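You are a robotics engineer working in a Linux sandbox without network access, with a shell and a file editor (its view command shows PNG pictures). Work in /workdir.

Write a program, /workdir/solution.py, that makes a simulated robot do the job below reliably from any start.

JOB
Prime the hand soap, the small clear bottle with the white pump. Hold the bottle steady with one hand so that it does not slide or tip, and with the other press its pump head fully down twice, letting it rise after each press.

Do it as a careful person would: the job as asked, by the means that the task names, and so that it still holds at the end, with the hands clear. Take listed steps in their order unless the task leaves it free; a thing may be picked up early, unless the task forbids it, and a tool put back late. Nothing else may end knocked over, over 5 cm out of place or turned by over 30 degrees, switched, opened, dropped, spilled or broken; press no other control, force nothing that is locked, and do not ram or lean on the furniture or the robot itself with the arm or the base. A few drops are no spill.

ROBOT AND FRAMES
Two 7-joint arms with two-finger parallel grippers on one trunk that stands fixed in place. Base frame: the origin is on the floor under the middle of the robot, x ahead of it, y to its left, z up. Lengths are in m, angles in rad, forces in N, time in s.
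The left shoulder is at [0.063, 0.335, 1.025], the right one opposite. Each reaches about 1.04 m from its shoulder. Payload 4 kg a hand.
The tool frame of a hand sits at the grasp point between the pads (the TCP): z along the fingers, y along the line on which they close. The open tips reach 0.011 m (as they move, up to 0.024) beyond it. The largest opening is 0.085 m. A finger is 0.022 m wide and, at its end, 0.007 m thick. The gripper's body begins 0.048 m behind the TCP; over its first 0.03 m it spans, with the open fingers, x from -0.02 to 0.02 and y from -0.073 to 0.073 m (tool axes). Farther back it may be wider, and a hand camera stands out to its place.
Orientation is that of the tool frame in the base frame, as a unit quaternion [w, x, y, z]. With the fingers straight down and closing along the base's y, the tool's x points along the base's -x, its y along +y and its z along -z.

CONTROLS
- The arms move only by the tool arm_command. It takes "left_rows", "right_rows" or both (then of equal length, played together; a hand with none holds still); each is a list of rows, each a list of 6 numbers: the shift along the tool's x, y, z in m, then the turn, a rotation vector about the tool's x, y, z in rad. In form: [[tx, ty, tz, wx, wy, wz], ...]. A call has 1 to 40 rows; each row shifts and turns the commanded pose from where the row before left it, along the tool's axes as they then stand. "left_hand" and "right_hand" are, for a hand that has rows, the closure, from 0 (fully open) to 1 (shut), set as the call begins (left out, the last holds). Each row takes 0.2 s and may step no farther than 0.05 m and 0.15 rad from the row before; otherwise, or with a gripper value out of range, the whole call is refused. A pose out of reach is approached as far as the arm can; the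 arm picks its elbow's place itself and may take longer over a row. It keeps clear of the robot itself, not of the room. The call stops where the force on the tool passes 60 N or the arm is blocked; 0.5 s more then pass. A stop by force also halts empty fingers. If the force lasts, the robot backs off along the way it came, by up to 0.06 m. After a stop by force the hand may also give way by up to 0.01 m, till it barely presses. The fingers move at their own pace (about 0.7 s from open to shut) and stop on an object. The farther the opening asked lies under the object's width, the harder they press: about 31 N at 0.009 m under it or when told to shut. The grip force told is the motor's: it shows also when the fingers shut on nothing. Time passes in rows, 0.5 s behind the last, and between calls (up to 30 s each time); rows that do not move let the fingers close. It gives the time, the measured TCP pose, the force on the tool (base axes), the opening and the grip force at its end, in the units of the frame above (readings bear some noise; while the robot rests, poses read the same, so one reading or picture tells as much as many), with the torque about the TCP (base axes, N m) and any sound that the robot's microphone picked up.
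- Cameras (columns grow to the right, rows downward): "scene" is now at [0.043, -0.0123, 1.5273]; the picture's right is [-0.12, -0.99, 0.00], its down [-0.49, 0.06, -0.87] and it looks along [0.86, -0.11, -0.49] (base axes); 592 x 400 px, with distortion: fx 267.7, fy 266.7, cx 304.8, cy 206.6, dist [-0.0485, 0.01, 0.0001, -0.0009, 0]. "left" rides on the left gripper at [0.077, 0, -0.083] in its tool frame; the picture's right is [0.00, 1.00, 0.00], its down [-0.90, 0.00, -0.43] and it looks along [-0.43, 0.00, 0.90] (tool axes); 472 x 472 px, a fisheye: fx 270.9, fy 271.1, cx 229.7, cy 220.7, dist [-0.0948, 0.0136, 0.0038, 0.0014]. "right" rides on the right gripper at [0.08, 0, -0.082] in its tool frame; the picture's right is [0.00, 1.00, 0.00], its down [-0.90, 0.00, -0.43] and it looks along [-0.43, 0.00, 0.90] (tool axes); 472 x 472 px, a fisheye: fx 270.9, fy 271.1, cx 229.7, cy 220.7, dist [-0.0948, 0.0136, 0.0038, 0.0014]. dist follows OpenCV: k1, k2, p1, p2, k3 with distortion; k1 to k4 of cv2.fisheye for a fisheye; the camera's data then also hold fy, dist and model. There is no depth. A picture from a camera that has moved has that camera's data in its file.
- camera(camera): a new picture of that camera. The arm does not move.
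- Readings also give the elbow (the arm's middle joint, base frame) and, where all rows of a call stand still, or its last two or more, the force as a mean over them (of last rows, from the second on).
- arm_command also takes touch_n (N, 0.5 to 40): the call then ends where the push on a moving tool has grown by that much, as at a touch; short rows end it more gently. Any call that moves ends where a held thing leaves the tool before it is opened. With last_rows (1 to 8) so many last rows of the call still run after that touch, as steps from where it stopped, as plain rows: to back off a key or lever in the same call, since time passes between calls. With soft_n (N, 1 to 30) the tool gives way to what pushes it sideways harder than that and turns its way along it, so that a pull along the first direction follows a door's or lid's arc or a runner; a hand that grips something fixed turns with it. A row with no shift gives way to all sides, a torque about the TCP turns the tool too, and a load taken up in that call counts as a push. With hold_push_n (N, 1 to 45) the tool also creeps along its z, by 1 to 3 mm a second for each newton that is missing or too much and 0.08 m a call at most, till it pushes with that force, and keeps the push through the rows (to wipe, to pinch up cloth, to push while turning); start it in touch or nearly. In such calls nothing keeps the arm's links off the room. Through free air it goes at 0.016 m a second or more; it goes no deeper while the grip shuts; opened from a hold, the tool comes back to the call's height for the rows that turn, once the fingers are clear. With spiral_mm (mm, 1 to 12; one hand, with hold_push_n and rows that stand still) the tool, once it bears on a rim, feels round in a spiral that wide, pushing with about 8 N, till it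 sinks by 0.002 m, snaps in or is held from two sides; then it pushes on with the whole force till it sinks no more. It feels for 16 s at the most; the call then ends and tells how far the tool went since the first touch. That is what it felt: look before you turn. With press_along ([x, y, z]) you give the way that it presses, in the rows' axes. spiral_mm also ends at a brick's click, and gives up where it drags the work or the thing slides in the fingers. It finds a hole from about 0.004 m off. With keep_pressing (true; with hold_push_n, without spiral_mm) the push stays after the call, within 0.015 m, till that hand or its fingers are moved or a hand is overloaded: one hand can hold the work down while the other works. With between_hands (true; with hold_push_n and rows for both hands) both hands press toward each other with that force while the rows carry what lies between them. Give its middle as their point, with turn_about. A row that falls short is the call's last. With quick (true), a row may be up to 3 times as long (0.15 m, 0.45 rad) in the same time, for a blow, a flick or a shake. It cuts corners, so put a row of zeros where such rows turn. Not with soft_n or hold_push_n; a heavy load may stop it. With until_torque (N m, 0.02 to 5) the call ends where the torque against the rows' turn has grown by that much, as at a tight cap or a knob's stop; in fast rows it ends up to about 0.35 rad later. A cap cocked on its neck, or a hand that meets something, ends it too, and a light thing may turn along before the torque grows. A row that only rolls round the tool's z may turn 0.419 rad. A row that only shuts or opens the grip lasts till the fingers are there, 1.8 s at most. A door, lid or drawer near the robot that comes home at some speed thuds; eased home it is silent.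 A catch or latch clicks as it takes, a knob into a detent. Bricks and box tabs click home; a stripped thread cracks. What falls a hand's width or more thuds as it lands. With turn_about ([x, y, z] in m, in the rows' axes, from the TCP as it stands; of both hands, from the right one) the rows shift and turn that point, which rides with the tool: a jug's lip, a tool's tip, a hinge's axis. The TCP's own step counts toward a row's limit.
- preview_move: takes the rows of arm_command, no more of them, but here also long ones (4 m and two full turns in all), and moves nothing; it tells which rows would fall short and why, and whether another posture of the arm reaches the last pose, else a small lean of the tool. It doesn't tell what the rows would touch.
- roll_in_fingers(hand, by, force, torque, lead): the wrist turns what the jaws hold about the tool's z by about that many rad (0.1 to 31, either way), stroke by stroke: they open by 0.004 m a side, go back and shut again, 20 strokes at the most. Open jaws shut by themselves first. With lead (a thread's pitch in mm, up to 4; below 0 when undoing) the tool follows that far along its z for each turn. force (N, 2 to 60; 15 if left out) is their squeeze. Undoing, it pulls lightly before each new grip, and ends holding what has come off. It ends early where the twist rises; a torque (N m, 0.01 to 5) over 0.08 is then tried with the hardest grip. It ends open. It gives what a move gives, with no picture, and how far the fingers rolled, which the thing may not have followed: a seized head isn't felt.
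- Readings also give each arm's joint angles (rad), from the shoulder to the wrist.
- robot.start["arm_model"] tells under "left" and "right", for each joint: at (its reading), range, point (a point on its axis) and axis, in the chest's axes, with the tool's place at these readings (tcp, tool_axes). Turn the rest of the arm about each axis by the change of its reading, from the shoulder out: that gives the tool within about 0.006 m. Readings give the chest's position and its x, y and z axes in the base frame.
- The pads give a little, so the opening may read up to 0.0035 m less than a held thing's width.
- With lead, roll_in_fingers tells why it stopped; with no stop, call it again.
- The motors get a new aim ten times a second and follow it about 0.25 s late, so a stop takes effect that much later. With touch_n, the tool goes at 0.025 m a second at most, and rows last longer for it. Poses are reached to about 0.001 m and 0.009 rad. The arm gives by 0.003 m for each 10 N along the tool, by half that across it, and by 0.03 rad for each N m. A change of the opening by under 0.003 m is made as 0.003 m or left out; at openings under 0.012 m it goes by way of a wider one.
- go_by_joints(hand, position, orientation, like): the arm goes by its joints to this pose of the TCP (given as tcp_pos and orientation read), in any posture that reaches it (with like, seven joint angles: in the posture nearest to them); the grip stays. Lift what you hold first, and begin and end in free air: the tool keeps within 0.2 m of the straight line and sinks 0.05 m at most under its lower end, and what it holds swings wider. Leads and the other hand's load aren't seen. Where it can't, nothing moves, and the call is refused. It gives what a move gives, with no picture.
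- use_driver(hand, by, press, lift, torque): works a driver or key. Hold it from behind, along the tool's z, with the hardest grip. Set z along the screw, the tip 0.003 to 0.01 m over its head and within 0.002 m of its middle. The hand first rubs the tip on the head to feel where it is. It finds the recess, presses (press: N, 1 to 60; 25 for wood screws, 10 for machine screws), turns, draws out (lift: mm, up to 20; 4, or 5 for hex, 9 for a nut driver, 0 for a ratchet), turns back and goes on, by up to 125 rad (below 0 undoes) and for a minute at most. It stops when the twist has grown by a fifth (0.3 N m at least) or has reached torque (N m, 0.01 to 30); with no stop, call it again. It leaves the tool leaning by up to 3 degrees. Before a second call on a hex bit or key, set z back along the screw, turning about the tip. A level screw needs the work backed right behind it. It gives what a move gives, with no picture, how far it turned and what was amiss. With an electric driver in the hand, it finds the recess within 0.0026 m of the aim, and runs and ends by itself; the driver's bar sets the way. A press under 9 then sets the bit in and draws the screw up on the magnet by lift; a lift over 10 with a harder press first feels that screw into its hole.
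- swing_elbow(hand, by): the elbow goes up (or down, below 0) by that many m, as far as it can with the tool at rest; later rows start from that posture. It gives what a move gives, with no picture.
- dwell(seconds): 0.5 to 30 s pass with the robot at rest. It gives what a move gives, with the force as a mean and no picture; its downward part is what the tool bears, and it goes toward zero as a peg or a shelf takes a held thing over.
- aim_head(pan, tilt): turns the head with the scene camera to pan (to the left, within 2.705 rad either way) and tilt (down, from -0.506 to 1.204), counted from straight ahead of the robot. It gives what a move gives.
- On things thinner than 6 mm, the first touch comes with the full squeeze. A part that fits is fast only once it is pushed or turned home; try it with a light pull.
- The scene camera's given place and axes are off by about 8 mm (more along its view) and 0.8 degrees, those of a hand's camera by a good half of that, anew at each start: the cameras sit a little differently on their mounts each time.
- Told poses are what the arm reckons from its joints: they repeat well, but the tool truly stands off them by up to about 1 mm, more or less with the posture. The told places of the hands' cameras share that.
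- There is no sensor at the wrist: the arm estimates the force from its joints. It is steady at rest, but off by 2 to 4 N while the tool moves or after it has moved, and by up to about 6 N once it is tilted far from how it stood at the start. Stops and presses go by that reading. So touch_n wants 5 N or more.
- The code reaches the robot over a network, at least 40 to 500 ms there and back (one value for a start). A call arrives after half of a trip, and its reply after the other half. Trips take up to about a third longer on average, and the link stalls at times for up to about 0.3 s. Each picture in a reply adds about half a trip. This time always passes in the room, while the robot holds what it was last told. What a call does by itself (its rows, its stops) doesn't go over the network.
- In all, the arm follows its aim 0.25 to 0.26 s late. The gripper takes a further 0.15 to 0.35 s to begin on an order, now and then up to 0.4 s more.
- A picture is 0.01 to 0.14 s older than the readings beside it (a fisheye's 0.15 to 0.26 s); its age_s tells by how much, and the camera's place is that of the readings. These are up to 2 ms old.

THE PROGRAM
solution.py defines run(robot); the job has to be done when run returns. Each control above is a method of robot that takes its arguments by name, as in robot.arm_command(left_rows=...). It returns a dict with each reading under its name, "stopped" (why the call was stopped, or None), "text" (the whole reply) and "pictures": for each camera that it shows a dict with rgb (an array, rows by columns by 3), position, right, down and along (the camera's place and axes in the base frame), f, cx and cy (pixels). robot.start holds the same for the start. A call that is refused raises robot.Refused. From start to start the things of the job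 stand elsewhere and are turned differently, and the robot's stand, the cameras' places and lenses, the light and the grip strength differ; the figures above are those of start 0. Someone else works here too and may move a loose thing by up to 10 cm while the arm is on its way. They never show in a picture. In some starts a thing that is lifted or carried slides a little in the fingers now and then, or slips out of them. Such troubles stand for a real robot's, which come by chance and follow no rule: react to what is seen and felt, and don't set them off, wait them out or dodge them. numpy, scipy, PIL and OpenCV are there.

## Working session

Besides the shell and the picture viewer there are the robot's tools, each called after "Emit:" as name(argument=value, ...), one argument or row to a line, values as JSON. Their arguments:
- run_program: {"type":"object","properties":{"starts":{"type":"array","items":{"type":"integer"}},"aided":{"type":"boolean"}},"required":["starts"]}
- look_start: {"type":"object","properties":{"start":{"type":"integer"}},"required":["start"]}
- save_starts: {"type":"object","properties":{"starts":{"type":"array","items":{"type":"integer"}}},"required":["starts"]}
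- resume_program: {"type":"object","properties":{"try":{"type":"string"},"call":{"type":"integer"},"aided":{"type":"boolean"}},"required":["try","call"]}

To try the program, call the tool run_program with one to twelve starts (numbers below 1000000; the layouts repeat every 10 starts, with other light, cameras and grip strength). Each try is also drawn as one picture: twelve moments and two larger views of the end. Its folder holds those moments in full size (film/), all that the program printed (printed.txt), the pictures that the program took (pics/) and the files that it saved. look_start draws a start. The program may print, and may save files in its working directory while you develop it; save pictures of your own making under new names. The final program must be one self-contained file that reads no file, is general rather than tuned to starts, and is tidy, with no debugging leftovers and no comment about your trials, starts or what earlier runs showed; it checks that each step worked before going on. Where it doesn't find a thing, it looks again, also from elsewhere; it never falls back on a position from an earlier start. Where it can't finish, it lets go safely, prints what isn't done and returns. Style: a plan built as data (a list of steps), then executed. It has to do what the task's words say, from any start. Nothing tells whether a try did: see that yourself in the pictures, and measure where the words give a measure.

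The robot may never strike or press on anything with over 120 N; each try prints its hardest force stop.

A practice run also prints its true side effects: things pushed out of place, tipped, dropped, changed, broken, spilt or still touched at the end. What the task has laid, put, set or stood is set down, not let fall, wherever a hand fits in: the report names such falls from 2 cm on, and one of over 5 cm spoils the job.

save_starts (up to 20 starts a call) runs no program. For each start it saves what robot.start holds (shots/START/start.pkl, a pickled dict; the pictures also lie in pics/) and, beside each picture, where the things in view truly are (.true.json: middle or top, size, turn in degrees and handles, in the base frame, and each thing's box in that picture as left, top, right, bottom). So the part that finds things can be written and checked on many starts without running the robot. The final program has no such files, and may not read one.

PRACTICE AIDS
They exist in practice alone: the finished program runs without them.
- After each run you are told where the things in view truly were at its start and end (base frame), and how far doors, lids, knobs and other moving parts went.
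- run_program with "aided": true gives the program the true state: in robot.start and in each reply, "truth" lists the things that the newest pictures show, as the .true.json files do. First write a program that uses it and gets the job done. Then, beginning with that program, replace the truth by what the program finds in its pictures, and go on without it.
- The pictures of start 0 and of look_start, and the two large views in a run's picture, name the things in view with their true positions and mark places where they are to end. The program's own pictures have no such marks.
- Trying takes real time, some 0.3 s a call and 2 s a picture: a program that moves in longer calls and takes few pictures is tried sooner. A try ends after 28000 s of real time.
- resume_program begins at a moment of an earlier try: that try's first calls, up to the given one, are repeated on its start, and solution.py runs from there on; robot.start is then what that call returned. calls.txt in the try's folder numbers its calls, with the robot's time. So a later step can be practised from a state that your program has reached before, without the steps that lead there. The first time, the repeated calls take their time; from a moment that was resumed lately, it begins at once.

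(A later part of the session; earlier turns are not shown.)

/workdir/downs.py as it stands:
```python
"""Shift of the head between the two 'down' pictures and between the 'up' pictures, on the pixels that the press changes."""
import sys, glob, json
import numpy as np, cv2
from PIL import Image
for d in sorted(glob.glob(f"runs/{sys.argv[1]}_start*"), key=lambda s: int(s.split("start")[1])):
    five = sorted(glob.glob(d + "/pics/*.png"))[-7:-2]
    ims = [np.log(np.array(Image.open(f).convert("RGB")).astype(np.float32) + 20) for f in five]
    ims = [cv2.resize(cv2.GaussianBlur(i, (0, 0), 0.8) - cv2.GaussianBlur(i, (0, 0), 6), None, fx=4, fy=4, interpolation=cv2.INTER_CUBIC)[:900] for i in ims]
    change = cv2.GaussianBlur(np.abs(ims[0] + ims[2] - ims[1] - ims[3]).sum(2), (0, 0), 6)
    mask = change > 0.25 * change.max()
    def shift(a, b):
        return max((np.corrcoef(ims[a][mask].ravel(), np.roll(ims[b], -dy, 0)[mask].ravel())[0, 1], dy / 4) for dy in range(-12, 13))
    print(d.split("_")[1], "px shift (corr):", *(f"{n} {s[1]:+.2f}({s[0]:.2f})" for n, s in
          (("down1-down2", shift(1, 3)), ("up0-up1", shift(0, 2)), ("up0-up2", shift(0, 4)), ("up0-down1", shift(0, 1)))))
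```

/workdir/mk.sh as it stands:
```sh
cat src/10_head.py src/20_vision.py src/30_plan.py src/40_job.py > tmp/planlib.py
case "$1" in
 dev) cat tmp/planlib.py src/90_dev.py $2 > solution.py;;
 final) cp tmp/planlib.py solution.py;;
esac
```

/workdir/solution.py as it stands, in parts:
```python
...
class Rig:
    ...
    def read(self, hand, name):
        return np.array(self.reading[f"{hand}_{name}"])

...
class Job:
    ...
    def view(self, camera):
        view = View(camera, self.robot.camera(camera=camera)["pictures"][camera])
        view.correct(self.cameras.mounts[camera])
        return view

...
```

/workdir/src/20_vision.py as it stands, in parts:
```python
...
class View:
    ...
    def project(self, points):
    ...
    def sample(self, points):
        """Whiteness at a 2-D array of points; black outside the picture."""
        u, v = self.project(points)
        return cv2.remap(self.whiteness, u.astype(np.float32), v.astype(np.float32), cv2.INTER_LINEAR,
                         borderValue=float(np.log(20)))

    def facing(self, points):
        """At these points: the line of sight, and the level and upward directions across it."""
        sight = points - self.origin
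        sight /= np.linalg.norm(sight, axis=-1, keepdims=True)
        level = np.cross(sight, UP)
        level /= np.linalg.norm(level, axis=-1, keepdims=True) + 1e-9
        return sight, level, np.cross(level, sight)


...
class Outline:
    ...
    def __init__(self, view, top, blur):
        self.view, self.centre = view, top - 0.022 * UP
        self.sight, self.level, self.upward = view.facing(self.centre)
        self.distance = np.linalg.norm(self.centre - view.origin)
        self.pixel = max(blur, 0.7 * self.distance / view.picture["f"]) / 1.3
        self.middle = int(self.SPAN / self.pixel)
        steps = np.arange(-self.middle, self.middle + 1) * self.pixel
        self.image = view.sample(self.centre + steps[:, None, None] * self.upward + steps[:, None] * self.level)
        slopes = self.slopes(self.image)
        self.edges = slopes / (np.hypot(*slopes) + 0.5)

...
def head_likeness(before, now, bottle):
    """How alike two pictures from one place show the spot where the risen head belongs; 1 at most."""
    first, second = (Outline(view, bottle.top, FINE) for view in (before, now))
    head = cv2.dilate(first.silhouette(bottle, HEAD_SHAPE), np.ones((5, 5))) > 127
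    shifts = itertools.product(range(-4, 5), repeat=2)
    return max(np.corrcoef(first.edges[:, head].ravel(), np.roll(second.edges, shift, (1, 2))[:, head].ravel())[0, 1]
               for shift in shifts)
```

```bash
cd /workdir; cp solution.py tmp/solution_v20of20.py; python - <<'EOF'
p="src/20_vision.py"; s=open(p).read()
import os
if "def facing" not in s: print("facing elsewhere")
s=s.replace('''    def facing(self, points):
''','''    def shows(self, points):
        u, v = self.project(points)
        rows, columns = self.whiteness.shape
        return (0 < u) & (u < columns - 1) & (0 < v) & (v < rows - 1)

    def facing(self, points):
''')
s=s.replace('''        self.image = view.sample(self.centre + steps[:, None, None] * self.upward + steps[:, None] * self.level)
        slopes = self.slopes(self.image)
''','''        self.grid = self.centre + steps[:, None, None] * self.upward + steps[:, None] * self.level
        slopes = self.slopes(view.sample(self.grid))
''')
s=s.replace('''np.ones((5, 5))) > 127
''','''np.ones((5, 5))) > 127
    head &= ndimage.binary_erosion(before.shows(first.grid), iterations=4)
''')
open(p,"w").write(s)
EOF
sh mk.sh final; diff tmp/solution_v20of20.py solution.py; grep -n "\.image" solution.py; OMP_NUM_THREADS=1 python margins2.py 010 011
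python - <<'EOF'
import glob, json, numpy as np, pickle
out=[]
for f in sorted(glob.glob("/workdir/shots/*/start.pkl")):
    s=pickle.load(open(f,"rb"))
    for h in ("left","right"):
        out.append(np.array(s["pictures"][h]["position"])-s[f"{h}_tcp_pos"])
a=np.array(out); print(len(a), a.min(0), a.max(0))
EOF
```

```text
119a120,124
>     def shows(self, points):
>         u, v = self.project(points)
>         rows, columns = self.whiteness.shape
>         return (0 < u) & (u < columns - 1) & (0 < v) & (v < rows - 1)
> 
256,257c261,262
<         self.image = view.sample(self.centre + steps[:, None, None] * self.upward + steps[:, None] * self.level)
<         slopes = self.slopes(self.image)
---
>         self.grid = self.centre + steps[:, None, None] * self.upward + steps[:, None] * self.level
>         slopes = self.slopes(view.sample(self.grid))
319a325
>     head &= ndimage.binary_erosion(before.shows(first.grid), iterations=4)
010_start70        | -99: 0.23 0.99 |   0: 0.17 0.99 |  10: 0.25 0.99 |  20: 0.39 0.99 |  30: 0.40 0.99
010_start71        | -99: 0.21 1.00 |   0: 0.23 1.00 |  10: 0.31 1.00 |  20: 0.41 1.00 |  30: 0.62 1.00
010_start72        | -99: 0.41 0.99 |   0: 0.42 0.99 |  10: 0.44 0.99 |  20: 0.57 0.99 |  30: 0.59 0.99
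010_start73        | -99: 0.10 1.00 |   0: 0.21 1.00 |  10: 0.17 1.00 |  20: 0.41 1.00 |  30: 0.49 1.00
010_start74        | -99: 0.07 1.00 |   0: 0.16 1.00 |  10: 0.23 1.00 |  20: 0.36 1.00 |  30: 0.47 1.00
010_start75        | -99: 0.13 0.98 |   0: 0.17 0.98 |  10: 0.41 0.98 |  20: 0.32 0.98 |  30: 0.41 0.98
010_start76        | -99: 0.10 0.98 |   0: 0.20 0.98 |  10: 0.22 0.98 |  20: 0.17 0.98 |  30: 0.15 0.98
010_start77        | -99: 0.15 1.00 |   0: 0.26 1.00 |  10: 0.17 1.00 |  20: 0.32 1.00 |  30: 0.33 1.00
010_start78        | -99: 0.16 0.97 |   0: 0.19 0.98 |  10: 0.22 0.97 |  20: 0.15 0.98 |  30: 0.19 0.98
010_start79        | -99: 0.07 1.00 |   0: 0.10 1.00 |  10: 0.16 1.00 |  20: 0.23 1.00 |  30: 0.35 1.00
011_start1040      | -99: 0.12 0.99 |   0: 0.16 0.99 |  10: 0.26 0.99 |  20: 0.30 0.99 |  30: 0.34 0.99
011_start104439    | -99: 0.16 0.96 |   0: 0.25 0.96 |  10: 0.22 0.96 |  20: 0.22 0.95 |  30: 0.25 0.96
011_start2351      | -99: 0.19 0.99 |   0: 0.23 0.99 |  10: 0.16 0.99 |  20: 0.33 0.99 |  30: 0.34 0.99
011_start30662     | -99: 0.37 0.99 |   0: 0.38 0.99 |  10: 0.41 0.99 |  20: 0.56 0.99 |  30: 0.55 0.99
011_start4773      | -99: 0.17 0.99 |   0: 0.21 0.99 |  10: 0.32 0.99 |  20: 0.50 0.99 |  30: 0.47 0.99
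011_start58884     | -99: 0.14 0.99 |   0: 0.22 0.99 |  10: 0.31 0.99 |  20: 0.42 0.99 |  30: 0.35 0.99
011_start695       | -99: 0.15 0.98 |   0: 0.16 0.98 |  10: 0.21 0.98 |  20: 0.25 0.98 |  30: 0.26 0.98
011_start7106      | -99: 0.19 0.99 |   0: 0.14 0.99 |  10: 0.30 0.99 |  20: 0.30 0.99 |  30: 0.24 0.99
011_start81217     | -99: 0.10 0.99 |   0: 0.24 0.99 |  10: 0.37 0.99 |  20: 0.40 0.99 |  30: 0.46 0.99
011_start9328      | -99: 0.27 0.99 |   0: 0.27 0.99 |  10: 0.26 0.99 |  20: 0.28 0.99 |  30: 0.33 0.99
40 [-0.0787 -0.0014  0.0823] [-0.0758  0.0014  0.0841]
```

Emit:
run_program(
  starts=[210,3311,44122,513,62014,7715,818816,9917,10018,222219],
  aided=false,
)

```text
start 210: the program ran to its end; ended at 126 s after 71 calls; force stops 0; side effects: none; picture: runs/012_start210/film.png
truly, at the start (base frame, m): hand soap bottle middle [0.693, -0.042, 0.99], turned 170.0 degrees; hand soap pump middle [0.697, -0.047, 1.087], slid to -0.0 (shut 0.0, open 0.01)
truly, at the end (base frame, m): hand soap bottle middle [0.693, -0.042, 0.99], turned 170.0 degrees; hand soap pump middle [0.697, -0.046, 1.087], slid to -0.0 (shut 0.0, open 0.01); dish brush middle [0.71, 0.195, 0.93], turned -82.0 degrees; fork middle [0.775, 0.195, 0.921], turned -87.0 degrees
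truly, parts that move: hand soap pump slides from 0 (shut) to 10 (open) mm: -0 at the start, -0 to 10.5 on the way, -0 at the end; cutlery drawer slides from 0 (shut) to 420 (open) mm: 0 at the start, 0 to 0 on the way, 0 at the end; flip top turns from 0 (shut) to 150 (open) degrees: -0 at the start, -0 to -0 on the way, -0 at the end
The pump was pressed fully down twice, and the bottle stands free.

start 3311: the program ran to its end; ended at 113 s after 71 calls; force stops 0; side effects: none; picture: runs/012_start3311/film.png
truly, at the start (base frame, m): hand soap bottle middle [0.538, 0.096, 0.99], turned -130.0 degrees; hand soap pump middle [0.544, 0.097, 1.087], slid to -0.0 (shut 0.0, open 0.01)
truly, at the end (base frame, m): hand soap bottle middle [0.537, 0.097, 0.99], turned -130.0 degrees; hand soap pump middle [0.543, 0.098, 1.087], slid to -0.0 (shut 0.0, open 0.01); dish brush middle [0.66, 0.195, 0.93], turned -82.0 degrees; fork middle [0.725, 0.195, 0.921], turned -87.0 degrees; tumbler middle [0.8, 0.265, 0.956], turned -90.0 degrees
truly, parts that move: hand soap pump slides from 0 (shut) to 10 (open) mm: -0 at the start, -0 to 10.5 on the way, -0 at the end; cutlery drawer slides from 0 (shut) to 420 (open) mm: 0 at the start, 0 to 0 on the way, 0 at the end
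The pump was pressed fully down twice, and the bottle stands free.

start 44122: the program ran to its end; ended at 110 s after 73 calls; force stops 0; side effects: none; picture: runs/012_start44122/film.png
truly, at the start (base frame, m): hand soap bottle middle [0.651, -0.039, 0.99], turned 29.0 degrees; hand soap pump middle [0.645, -0.038, 1.087], slid to -0.0 (shut 0.0, open 0.01)
truly, at the end (base frame, m): hand soap bottle middle [0.652, -0.04, 0.99], turned 28.0 degrees; hand soap pump middle [0.646, -0.039, 1.087], slid to -0.0 (shut 0.0, open 0.01); dish brush middle [0.71, 0.195, 0.93], turned -82.0 degrees; fork middle [0.775, 0.195, 0.921], turned -87.0 degrees; tumbler middle [0.85, 0.265, 0.956], turned -90.0 degrees
truly, parts that move: hand soap pump slides from 0 (shut) to 10 (open) mm: -0 at the start, -0 to 10.5 on the way, -0 at the end; cutlery drawer slides from 0 (shut) to 420 (open) mm: 0 at the start, 0 to 0 on the way, 0 at the end
The pump was pressed fully down twice, and the bottle stands free.

start 513: the program ran to its end; ended at 103 s after 71 calls; force stops 0; side effects: none; picture: runs/012_start513/film.png
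truly, at the start (base frame, m): hand soap bottle middle [0.601, 0.062, 0.99], turned 155.0 degrees; hand soap pump middle [0.604, 0.056, 1.087], slid to -0.0 (shut 0.0, open 0.01)
truly, at the end (base frame, m): hand soap bottle middle [0.602, 0.063, 0.99], turned 155.0 degrees; hand soap pump middle [0.605, 0.057, 1.087], slid to -0.0 (shut 0.0, open 0.01); dish brush middle [0.71, 0.195, 0.93], turned -82.0 degrees; fork middle [0.775, 0.195, 0.921], turned -87.0 degrees
truly, parts that move: hand soap pump slides from 0 (shut) to 10 (open) mm: -0 at the start, -0 to 10.5 on the way, -0 at the end; cutlery drawer slides from 0 (shut) to 420 (open) mm: 0 at the start, 0 to 0 on the way, 0 at the end
The pump was pressed fully down twice, and the bottle stands free.

start 62014: the program ran to its end; ended at 132 s after 75 calls; force stops 0; side effects: none; picture: runs/012_start62014/film.png
truly, at the start (base frame, m): hand soap bottle middle [0.85, 0.051, 0.99], turned 15.0 degrees; hand soap pump middle [0.844, 0.053, 1.087], slid to -0.0 (shut 0.0, open 0.01)
truly, at the end (base frame, m): hand soap bottle middle [0.85, 0.051, 0.99], turned 16.0 degrees; hand soap pump middle [0.844, 0.053, 1.087], slid to -0.0 (shut 0.0, open 0.01); dish brush middle [0.76, 0.245, 0.93], turned -82.0 degrees; fork middle [0.825, 0.245, 0.921], turned -87.0 degrees; tumbler middle [0.9, 0.315, 0.956], turned -90.0 degrees; sterilising fluid cap middle [1.139, 0.116, 1.093], turned -2.0 degrees; sponge middle [1.03, 0.3, 0.926]; flip top middle [1.146, 0.066, 1.095], turned to -0.0 degrees (shut 0.0, open 150.0); sterilising fluid bottle middle [1.139, 0.116, 0.997], turned -2.0 degrees; spray bottle trigger middle [1.145, 0.406, 1.135], turned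 to -0.0 degrees (shut 0.0, open 20.0)
truly, parts that move: hand soap pump slides from 0 (shut) to 10 (open) mm: -0 at the start, -0 to 10.5 on the way, -0 at the end; flip top turns from 0 (shut) to 150 (open) degrees: -0 at the start, -0 to -0 on the way, -0 at the end; spray bottle trigger turns from 0 (shut) to 20 (open) degrees: -0 at the start, -0 to -0 on the way, -0 at the end; cutlery drawer slides from 0 (shut) to 420 (open) mm: 0 at the start, 0 to 0 on the way, 0 at the end; big bowl plug knob slides from 0 (shut) to 7 (open) mm: 0 at the start, 0 to 0 on the way, 0 at the end
The pump was pressed fully down twice, and the bottle stands free.

start 7715: the program ran to its end; ended at 118 s after 73 calls; force stops 0; side effects: none; picture: runs/012_start7715/film.png
truly, at the start (base frame, m): hand soap bottle middle [0.634, -0.033, 0.99], turned -138.0 degrees; hand soap pump middle [0.64, -0.033, 1.087], slid to -0.0 (shut 0.0, open 0.01)
truly, at the end (base frame, m): hand soap bottle middle [0.634, -0.033, 0.99], turned -138.0 degrees; hand soap pump middle [0.64, -0.032, 1.087], slid to -0.0 (shut 0.0, open 0.01); dish brush middle [0.71, 0.195, 0.93], turned -82.0 degrees; fork middle [0.775, 0.195, 0.921], turned -87.0 degrees; tumbler middle [0.85, 0.265, 0.956], turned -90.0 degrees
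truly, parts that move: hand soap pump slides from 0 (shut) to 10 (open) mm: -0 at the start, -0 to 10.5 on the way, -0 at the end; cutlery drawer slides from 0 (shut) to 420 (open) mm: 0 at the start, 0 to 0 on the way, 0 at the end
The pump was pressed fully down twice, and the bottle stands free.

start 818816: the program ran to its end; ended at 129 s after 75 calls; force stops 0; side effects: none; picture: runs/012_start818816/film.png
truly, at the start (base frame, m): hand soap bottle middle [0.874, -0.104, 0.99], turned 74.0 degrees; hand soap pump middle [0.869, -0.108, 1.087], slid to -0.0 (shut 0.0, open 0.01)
truly, at the end (base frame, m): hand soap bottle middle [0.874, -0.104, 0.99], turned 74.0 degrees; hand soap pump middle [0.87, -0.107, 1.087], slid to -0.0 (shut 0.0, open 0.01); dish brush middle [0.71, 0.145, 0.93], turned -82.0 degrees; fork middle [0.775, 0.145, 0.921], turned -87.0 degrees; flip top middle [1.096, -0.034, 1.095], turned to -0.0 degrees (shut 0.0, open 150.0); sterilising fluid cap middle [1.089, 0.016, 1.093], turned -2.0 degrees; tumbler middle [0.85, 0.215, 0.956], turned -90.0 degrees; washing-up liquid bottle middle [1.096, -0.034, 1.001], turned -18.0 degrees; swivel spout middle [0.975, -0.573, 1.194], turned to -61.5 degrees (shut -62.0, open 0.0); sterilising fluid bottle middle [1.089, 0.016, 0.997], turned -2.0 degrees; grey plastic tub middle [1.09, -0.037, 0.941], turned -92.0 degrees; sponge middle [0.98, 0.2, 0.926]
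truly, parts that move: hand soap pump slides from 0 (shut) to 10 (open) mm: -0 at the start, -0 to 10.5 on the way, -0 at the end; flip top turns from 0 (shut) to 150 (open) degrees: -0 at the start, -0 to -0 on the way, -0 at the end; swivel spout turns from -62 (shut) to 0 (open) degrees: -61.5 at the start, -61.5 to -61.5 on the way, -61.5 at the end; hot tap lever turns from 0 (shut) to 85 (open) degrees: 0 at the start, 0 to 0 on the way, 0 at the end
The pump was pressed fully down twice, and the bottle stands free.

start 9917: the program ran to its end; ended at 106 s after 71 calls; force stops 0; side effects: none; picture: runs/012_start9917/film.png
truly, at the start (base frame, m): hand soap bottle middle [0.604, 0.091, 0.99], turned 72.0 degrees; hand soap pump middle [0.599, 0.087, 1.087], slid to -0.0 (shut 0.0, open 0.01)
truly, at the end (base frame, m): hand soap bottle middle [0.605, 0.091, 0.99], turned 72.0 degrees; hand soap pump middle [0.6, 0.087, 1.087], slid to -0.0 (shut 0.0, open 0.01); dish brush middle [0.71, 0.195, 0.93], turned -82.0 degrees; fork middle [0.775, 0.195, 0.921], turned -87.0 degrees; tumbler middle [0.85, 0.265, 0.956], turned -90.0 degrees
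truly, parts that move: hand soap pump slides from 0 (shut) to 10 (open) mm: -0 at the start, -0 to 10.5 on the way, -0 at the end; cutlery drawer slides from 0 (shut) to 420 (open) mm: 0 at the start, 0 to 0 on the way, 0 at the end
The pump was pressed fully down twice, and the bottle stands free.

start 10018: the program ran to its end; ended at 112 s after 73 calls; force stops 0; side effects: none; picture: runs/012_start10018/film.png
truly, at the start (base frame, m): hand soap bottle middle [0.691, -0.045, 0.99], turned 105.0 degrees; hand soap pump middle [0.689, -0.051, 1.087], slid to -0.0 (shut 0.0, open 0.01)
truly, at the end (base frame, m): hand soap bottle middle [0.69, -0.046, 0.99], turned 105.0 degrees; hand soap pump middle [0.688, -0.051, 1.087], slid to -0.0 (shut 0.0, open 0.01); dish brush middle [0.71, 0.145, 0.93], turned -82.0 degrees; fork middle [0.775, 0.145, 0.921], turned -87.0 degrees; tumbler middle [0.85, 0.215, 0.956], turned -90.0 degrees; sponge middle [0.98, 0.2, 0.926]; sterilising fluid cap middle [1.089, 0.015, 1.093], turned -2.0 degrees
truly, parts that move: hand soap pump slides from 0 (shut) to 10 (open) mm: -0 at the start, -0 to 10.5 on the way, -0 at the end; cutlery drawer slides from 0 (shut) to 420 (open) mm: 0 at the start, 0 to 0 on the way, 0 at the end; flip top turns from 0 (shut) to 150 (open) degrees: -0 at the start, -0 to -0 on the way, -0 at the end
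The pump was pressed fully down twice, and the bottle stands free.

start 222219: the program ran to its end; ended at 127 s after 73 calls; force stops 0; side effects: none; picture: runs/012_start222219/film.png
truly, at the start (base frame, m): hand soap bottle middle [0.622, 0.087, 0.99], turned 100.0 degrees; hand soap pump middle [0.619, 0.082, 1.087], slid to -0.0 (shut 0.0, open 0.01)
truly, at the end (base frame, m): hand soap bottle middle [0.621, 0.087, 0.99], turned 100.0 degrees; hand soap pump middle [0.618, 0.081, 1.087], slid to -0.0 (shut 0.0, open 0.01); dish brush middle [0.71, 0.195, 0.93], turned -82.0 degrees; fork middle [0.775, 0.195, 0.921], turned -87.0 degrees; tumbler middle [0.85, 0.265, 0.956], turned -90.0 degrees; cutlery drawer middle [0.639, 0.282, 0.774], slid to 0.0 (shut 0.0, open 0.42); dinner plate middle [0.815, 0.47, 0.922], turned -90.0 degrees
truly, parts that move: hand soap pump slides from 0 (shut) to 10 (open) mm: -0 at the start, -0 to 10.5 on the way, -0 at the end; cutlery drawer slides from 0 (shut) to 420 (open) mm: 0 at the start, 0 to 0 on the way, 0 at the end
The pump was pressed fully down twice, and the bottle stands free.
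```

Emit:
run_program(
  starts=[340560,1451,25782,993,471204,36125,586,640087,12348,909],
  aided=false,
)

```text
start 340560: the program ran to its end; ended at 122 s after 72 calls; force stops 0; side effects: none; picture: runs/013_start340560/film.png
truly, at the start (base frame, m): hand soap bottle middle [0.693, -0.042, 0.99], turned 170.0 degrees; hand soap pump middle [0.697, -0.047, 1.087], slid to -0.0 (shut 0.0, open 0.01)
truly, at the end (base frame, m): hand soap bottle middle [0.693, -0.043, 0.99], turned 170.0 degrees; hand soap pump middle [0.697, -0.047, 1.087], slid to -0.0 (shut 0.0, open 0.01); dish brush middle [0.71, 0.195, 0.93], turned -82.0 degrees; fork middle [0.775, 0.195, 0.921], turned -87.0 degrees
truly, parts that move: hand soap pump slides from 0 (shut) to 10 (open) mm: -0 at the start, -0 to 10.5 on the way, -0 at the end; cutlery drawer slides from 0 (shut) to 420 (open) mm: 0 at the start, 0 to 0 on the way, 0 at the end; flip top turns from 0 (shut) to 150 (open) degrees: -0 at the start, -0 to -0 on the way, -0 at the end
The pump was pressed fully down twice, and the bottle stands free.

start 1451: the program ran to its end; ended at 118 s after 73 calls; force stops 0; side effects: none; picture: runs/013_start1451/film.png
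truly, at the start (base frame, m): hand soap bottle middle [0.538, 0.096, 0.99], turned -130.0 degrees; hand soap pump middle [0.544, 0.097, 1.087], slid to -0.0 (shut 0.0, open 0.01)
truly, at the end (base frame, m): hand soap bottle middle [0.538, 0.096, 0.99], turned -130.0 degrees; hand soap pump middle [0.544, 0.097, 1.087], slid to -0.0 (shut 0.0, open 0.01); dish brush middle [0.66, 0.195, 0.93], turned -82.0 degrees; fork middle [0.725, 0.195, 0.921], turned -87.0 degrees; tumbler middle [0.8, 0.265, 0.956], turned -90.0 degrees
truly, parts that move: hand soap pump slides from 0 (shut) to 10 (open) mm: -0 at the start, -0 to 10.5 on the way, -0 at the end; cutlery drawer slides from 0 (shut) to 420 (open) mm: 0 at the start, 0 to 0 on the way, 0 at the end
The pump was pressed fully down twice, and the bottle stands free.

start 25782: the program ran to its end; ended at 122 s after 73 calls; force stops 0; side effects: none; picture: runs/013_start25782/film.png
truly, at the start (base frame, m): hand soap bottle middle [0.651, -0.039, 0.99], turned 29.0 degrees; hand soap pump middle [0.645, -0.038, 1.087], slid to -0.0 (shut 0.0, open 0.01)
truly, at the end (base frame, m): hand soap bottle middle [0.651, -0.039, 0.99], turned 29.0 degrees; hand soap pump middle [0.645, -0.038, 1.087], slid to -0.0 (shut 0.0, open 0.01); dish brush middle [0.71, 0.195, 0.93], turned -82.0 degrees; fork middle [0.775, 0.195, 0.921], turned -87.0 degrees; tumbler middle [0.85, 0.265, 0.956], turned -90.0 degrees
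truly, parts that move: hand soap pump slides from 0 (shut) to 10 (open) mm: -0 at the start, -0 to 10.5 on the way, -0 at the end; cutlery drawer slides from 0 (shut) to 420 (open) mm: 0 at the start, 0 to 0 on the way, 0 at the end
The pump was pressed fully down twice, and the bottle stands free.

start 993: the program ran to its end; ended at 124 s after 71 calls; force stops 0; side effects: none; picture: runs/013_start993/film.png
truly, at the start (base frame, m): hand soap bottle middle [0.601, 0.062, 0.99], turned 155.0 degrees; hand soap pump middle [0.604, 0.056, 1.087], slid to -0.0 (shut 0.0, open 0.01)
truly, at the end (base frame, m): hand soap bottle middle [0.601, 0.061, 0.99], turned 154.0 degrees; hand soap pump middle [0.604, 0.056, 1.087], slid to -0.0 (shut 0.0, open 0.01); dish brush middle [0.71, 0.195, 0.93], turned -82.0 degrees; fork middle [0.775, 0.195, 0.921], turned -87.0 degrees
truly, parts that move: hand soap pump slides from 0 (shut) to 10 (open) mm: -0 at the start, -0 to 10.5 on the way, -0 at the end; cutlery drawer slides from 0 (shut) to 420 (open) mm: 0 at the start, 0 to 0 on the way, 0 at the end
The pump was pressed fully down twice, and the bottle stands free.

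start 471204: the program ran to its end; ended at 123 s after 73 calls; force stops 0; side effects: none; picture: runs/013_start471204/film.png
truly, at the start (base frame, m): hand soap bottle middle [0.85, 0.051, 0.99], turned 15.0 degrees; hand soap pump middle [0.844, 0.053, 1.087], slid to -0.0 (shut 0.0, open 0.01)
truly, at the end (base frame, m): hand soap bottle middle [0.85, 0.051, 0.99], turned 15.0 degrees; hand soap pump middle [0.844, 0.054, 1.087], slid to -0.0 (shut 0.0, open 0.01); dish brush middle [0.76, 0.245, 0.93], turned -82.0 degrees; fork middle [0.825, 0.245, 0.921], turned -87.0 degrees; tumbler middle [0.9, 0.315, 0.956], turned -90.0 degrees; sponge middle [1.03, 0.3, 0.926]; sterilising fluid cap middle [1.14, 0.115, 1.093], turned -2.0 degrees; flip top middle [1.146, 0.065, 1.095], turned to -0.0 degrees (shut 0.0, open 150.0); spray bottle trigger middle [1.145, 0.406, 1.135], turned to -0.0 degrees (shut 0.0, open 20.0); dinner plate middle [0.865, 0.52, 0.922], turned -90.0 degrees; sterilising fluid bottle middle [1.14, 0.115, 0.997], turned -2.0 degrees
truly, parts that move: hand soap pump slides from 0 (shut) to 10 (open) mm: -0 at the start, -0 to 10.5 on the way, -0 at the end; flip top turns from 0 (shut) to 150 (open) degrees: -0 at the start, -0 to -0 on the way, -0 at the end; spray bottle trigger turns from 0 (shut) to 20 (open) degrees: -0 at the start, -0 to -0 on the way, -0 at the end; cutlery drawer slides from 0 (shut) to 420 (open) mm: 0 at the start, 0 to 0 on the way, 0 at the end; big bowl plug knob slides from 0 (shut) to 7 (open) mm: 0 at the start, 0 to 0 on the way, 0 at the end
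The pump was pressed fully down twice, and the bottle stands free.

start 36125: the program ran to its end; ended at 108 s after 72 calls; force stops 0; side effects: none; picture: runs/013_start36125/film.png
truly, at the start (base frame, m): hand soap bottle middle [0.634, -0.033, 0.99], turned -138.0 degrees; hand soap pump middle [0.64, -0.033, 1.087], slid to -0.0 (shut 0.0, open 0.01)
truly, at the end (base frame, m): hand soap bottle middle [0.634, -0.033, 0.99], turned -138.0 degrees; hand soap pump middle [0.64, -0.033, 1.087], slid to -0.0 (shut 0.0, open 0.01); dish brush middle [0.71, 0.195, 0.93], turned -82.0 degrees; fork middle [0.775, 0.195, 0.921], turned -87.0 degrees; tumbler middle [0.85, 0.265, 0.956], turned -90.0 degrees
truly, parts that move: hand soap pump slides from 0 (shut) to 10 (open) mm: -0 at the start, -0 to 10.5 on the way, -0 at the end; cutlery drawer slides from 0 (shut) to 420 (open) mm: 0 at the start, 0 to 0 on the way, 0 at the end
The pump was pressed fully down twice, and the bottle stands free.

start 586: the program ran to its end; ended at 122 s after 75 calls; force stops 0; side effects: none; picture: runs/013_start586/film.png
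truly, at the start (base frame, m): hand soap bottle middle [0.874, -0.104, 0.99], turned 74.0 degrees; hand soap pump middle [0.869, -0.108, 1.087], slid to -0.0 (shut 0.0, open 0.01)
truly, at the end (base frame, m): hand soap bottle middle [0.875, -0.104, 0.99], turned 73.0 degrees; hand soap pump middle [0.87, -0.108, 1.087], slid to -0.0 (shut 0.0, open 0.01); dish brush middle [0.71, 0.145, 0.93], turned -82.0 degrees; fork middle [0.775, 0.145, 0.921], turned -87.0 degrees; flip top middle [1.096, -0.035, 1.095], turned to -0.0 degrees (shut 0.0, open 150.0); sterilising fluid cap middle [1.089, 0.015, 1.093], turned -2.0 degrees; tumbler middle [0.85, 0.215, 0.956], turned -90.0 degrees; washing-up liquid bottle middle [1.096, -0.035, 1.001], turned -18.0 degrees; swivel spout middle [0.975, -0.574, 1.194], turned to -61.5 degrees (shut -62.0, open 0.0); sterilising fluid bottle middle [1.089, 0.015, 0.997], turned -2.0 degrees; grey plastic tub middle [1.089, -0.038, 0.941], turned -92.0 degrees; sponge middle [0.98, 0.2, 0.926]
truly, parts that move: hand soap pump slides from 0 (shut) to 10 (open) mm: -0 at the start, -0 to 10.5 on the way, -0 at the end; flip top turns from 0 (shut) to 150 (open) degrees: -0 at the start, -0 to -0 on the way, -0 at the end; swivel spout turns from -62 (shut) to 0 (open) degrees: -61.5 at the start, -61.5 to -61.5 on the way, -61.5 at the end; hot tap lever turns from 0 (shut) to 85 (open) degrees: 0 at the start, 0 to 0 on the way, 0 at the end
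The pump was pressed fully down twice, and the bottle stands free.

start 640087: the program ran to its end; ended at 114 s after 73 calls; force stops 0; side effects: none; picture: runs/013_start640087/film.png
truly, at the start (base frame, m): hand soap bottle middle [0.604, 0.091, 0.99], turned 72.0 degrees; hand soap pump middle [0.599, 0.087, 1.087], slid to -0.0 (shut 0.0, open 0.01)
truly, at the end (base frame, m): hand soap bottle middle [0.604, 0.091, 0.99], turned 72.0 degrees; hand soap pump middle [0.599, 0.088, 1.087], slid to -0.0 (shut 0.0, open 0.01); dish brush middle [0.71, 0.195, 0.93], turned -82.0 degrees; fork middle [0.775, 0.195, 0.921], turned -87.0 degrees; tumbler middle [0.85, 0.265, 0.956], turned -90.0 degrees
truly, parts that move: hand soap pump slides from 0 (shut) to 10 (open) mm: -0 at the start, -0 to 10.5 on the way, -0 at the end; cutlery drawer slides from 0 (shut) to 420 (open) mm: 0 at the start, 0 to 0 on the way, 0 at the end
The pump was pressed fully down twice, and the bottle stands free.

start 12348: the program ran to its end; ended at 114 s after 73 calls; force stops 0; side effects: none; picture: runs/013_start12348/film.png
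truly, at the start (base frame, m): hand soap bottle middle [0.691, -0.045, 0.99], turned 105.0 degrees; hand soap pump middle [0.689, -0.051, 1.087], slid to -0.0 (shut 0.0, open 0.01)
truly, at the end (base frame, m): hand soap bottle middle [0.691, -0.045, 0.99], turned 105.0 degrees; hand soap pump middle [0.688, -0.051, 1.087], slid to -0.0 (shut 0.0, open 0.01); dish brush middle [0.71, 0.145, 0.93], turned -82.0 degrees; fork middle [0.775, 0.145, 0.921], turned -87.0 degrees; tumbler middle [0.85, 0.215, 0.956], turned -90.0 degrees; sponge middle [0.98, 0.2, 0.926]; sterilising fluid cap middle [1.089, 0.015, 1.093], turned -2.0 degrees
truly, parts that move: hand soap pump slides from 0 (shut) to 10 (open) mm: -0 at the start, -0 to 10.5 on the way, -0 at the end; cutlery drawer slides from 0 (shut) to 420 (open) mm: 0 at the start, 0 to 0 on the way, 0 at the end; flip top turns from 0 (shut) to 150 (open) degrees: -0 at the start, -0 to -0 on the way, -0 at the end
The pump was pressed fully down twice, and the bottle stands free.

start 909: the program ran to its end; ended at 106 s after 72 calls; force stops 0; side effects: none; picture: runs/013_start909/film.png
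truly, at the start (base frame, m): hand soap bottle middle [0.622, 0.087, 0.99], turned 100.0 degrees; hand soap pump middle [0.619, 0.081, 1.087], slid to -0.0 (shut 0.0, open 0.01)
truly, at the end (base frame, m): hand soap bottle middle [0.623, 0.087, 0.99], turned 101.0 degrees; hand soap pump middle [0.62, 0.081, 1.087], slid to -0.0 (shut 0.0, open 0.01); dish brush middle [0.71, 0.195, 0.93], turned -82.0 degrees; fork middle [0.775, 0.195, 0.921], turned -87.0 degrees; tumbler middle [0.85, 0.265, 0.956], turned -90.0 degrees; cutlery drawer middle [0.639, 0.281, 0.774], slid to 0.0 (shut 0.0, open 0.42); dinner plate middle [0.815, 0.47, 0.922], turned -90.0 degrees
truly, parts that move: hand soap pump slides from 0 (shut) to 10 (open) mm: -0 at the start, -0 to 10.5 on the way, -0 at the end; cutlery drawer slides from 0 (shut) to 420 (open) mm: 0 at the start, 0 to 0 on the way, 0 at the end
The pump was pressed fully down twice, and the bottle stands free.
```

```bash
cd /workdir; python downs.py 012; python downs.py 013; python sheet.py 012 >/dev/null; python sheet.py 013 >/dev/null; cmp solution.py runs/013_start909/solution.py && echo same file; cat runs/01[23]_start*/printed.txt | sort | uniq -c
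```

```text
start210 px shift (corr): down1-down2 +0.00(0.99) up0-up1 +0.00(1.00) up0-up2 +0.00(1.00) up0-down1 -3.00(-0.12)
start513 px shift (corr): down1-down2 +0.00(0.98) up0-up1 +0.00(0.99) up0-up2 +0.00(0.99) up0-down1 -3.00(0.02)
start3311 px shift (corr): down1-down2 +0.75(0.79) up0-up1 +0.00(0.99) up0-up2 +0.00(0.99) up0-down1 +3.00(-0.25)
start7715 px shift (corr): down1-down2 +0.00(0.94) up0-up1 +0.00(1.00) up0-up2 +0.00(1.00) up0-down1 +3.00(-0.14)
start9917 px shift (corr): down1-down2 +0.00(0.92) up0-up1 +0.00(0.99) up0-up2 +0.00(0.99) up0-down1 -2.75(0.15)
start10018 px shift (corr): down1-down2 +0.00(0.89) up0-up1 +0.00(0.99) up0-up2 +0.00(0.99) up0-down1 +3.00(-0.10)
start44122 px shift (corr): down1-down2 +0.00(0.95) up0-up1 +0.00(1.00) up0-up2 +0.00(1.00) up0-down1 -2.50(0.00)
start62014 px shift (corr): down1-down2 +0.00(0.99) up0-up1 +0.00(0.99) up0-up2 +0.00(0.99) up0-down1 +3.00(0.06)
start222219 px shift (corr): down1-down2 +0.25(0.86) up0-up1 +0.00(0.99) up0-up2 +0.00(0.98) up0-down1 +3.00(-0.17)
start818816 px shift (corr): down1-down2 +0.00(0.92) up0-up1 +0.00(0.97) up0-up2 -0.25(0.96) up0-down1 +3.00(0.02)
start586 px shift (corr): down1-down2 -0.75(0.91) up0-up1 +0.00(0.98) up0-up2 +0.00(0.99) up0-down1 +0.25(0.11)
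start909 px shift (corr): down1-down2 +0.00(0.84) up0-up1 +0.00(1.00) up0-up2 +0.00(0.99) up0-down1 +3.00(-0.17)
start993 px shift (corr): down1-down2 +0.00(0.79) up0-up1 +0.00(1.00) up0-up2 +0.00(1.00) up0-down1 +3.00(0.22)
start1451 px shift (corr): down1-down2 +0.00(0.84) up0-up1 +0.00(1.00) up0-up2 +0.00(0.99) up0-down1 +3.00(-0.17)
start12348 px shift (corr): down1-down2 +0.00(0.93) up0-up1 +0.00(0.99) up0-up2 +0.00(0.99) up0-down1 +3.00(0.12)
start25782 px shift (corr): down1-down2 +0.00(0.99) up0-up1 +0.00(1.00) up0-up2 +0.00(1.00) up0-down1 +2.75(-0.06)
start36125 px shift (corr): down1-down2 +0.00(0.90) up0-up1 +0.00(1.00) up0-up2 +0.00(1.00) up0-down1 -3.00(-0.16)
start340560 px shift (corr): down1-down2 +0.00(0.96) up0-up1 +0.00(0.99) up0-up2 +0.00(0.98) up0-down1 -3.00(-0.00)
start471204 px shift (corr): down1-down2 -0.50(0.80) up0-up1 +0.00(0.99) up0-up2 +0.00(0.99) up0-down1 +3.00(0.07)
start640087 px shift (corr): down1-down2 +0.25(0.96) up0-up1 +0.00(1.00) up0-up2 +0.00(0.99) up0-down1 -3.00(0.04)
same file
     20 The pump was pressed fully down twice, and the bottle stands free.
```

View /workdir/tmp/sheet_012.png

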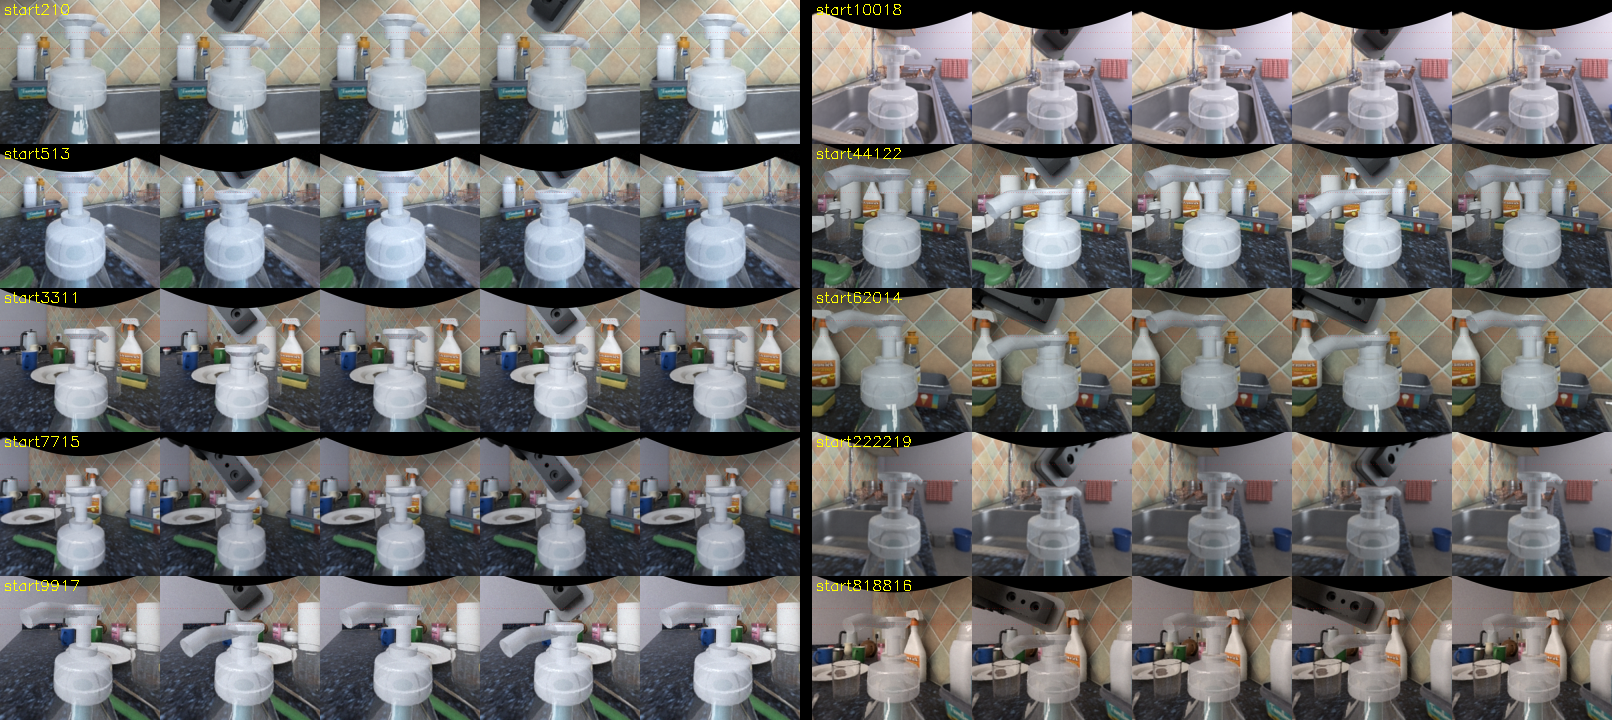

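View /workdir/tmp/sheet_013.png

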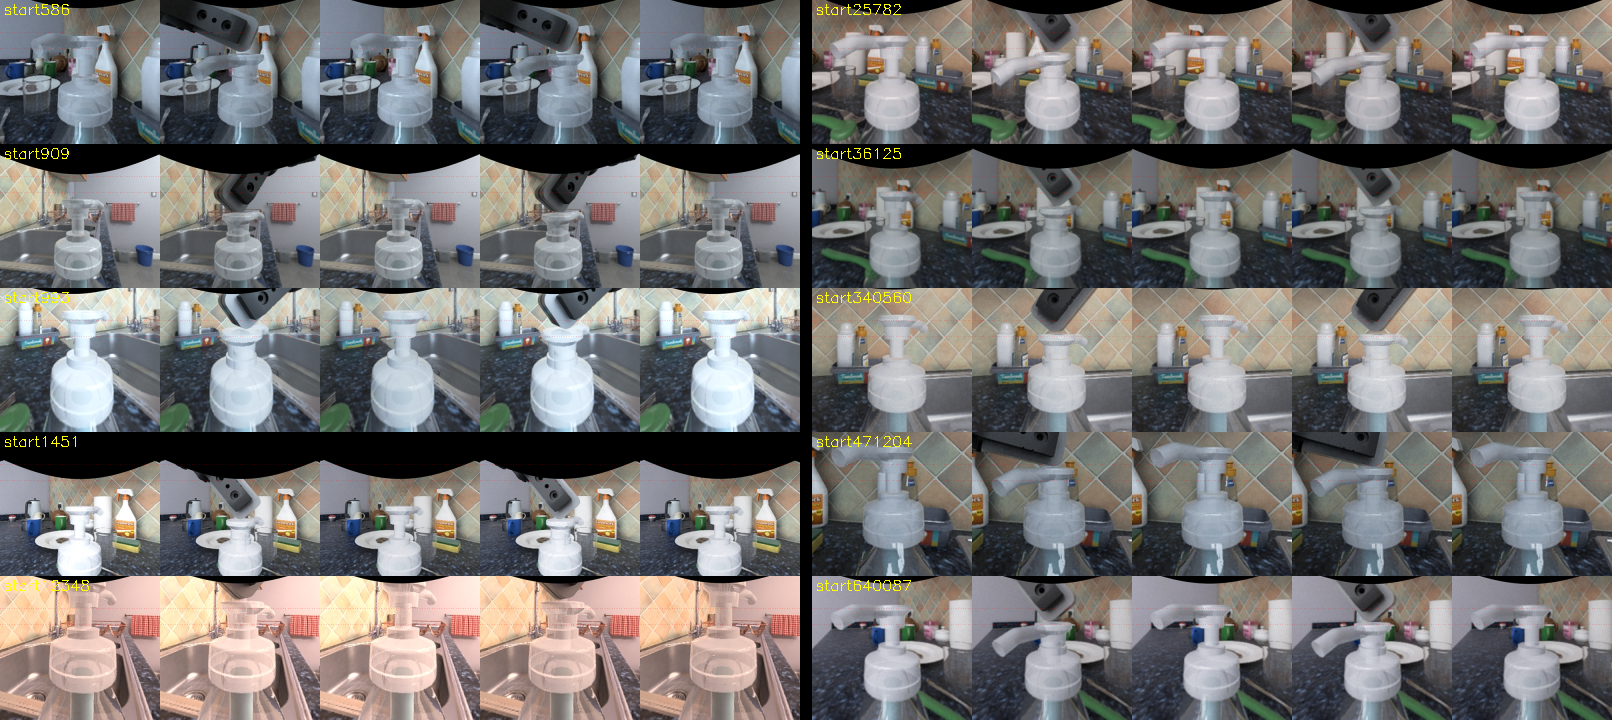

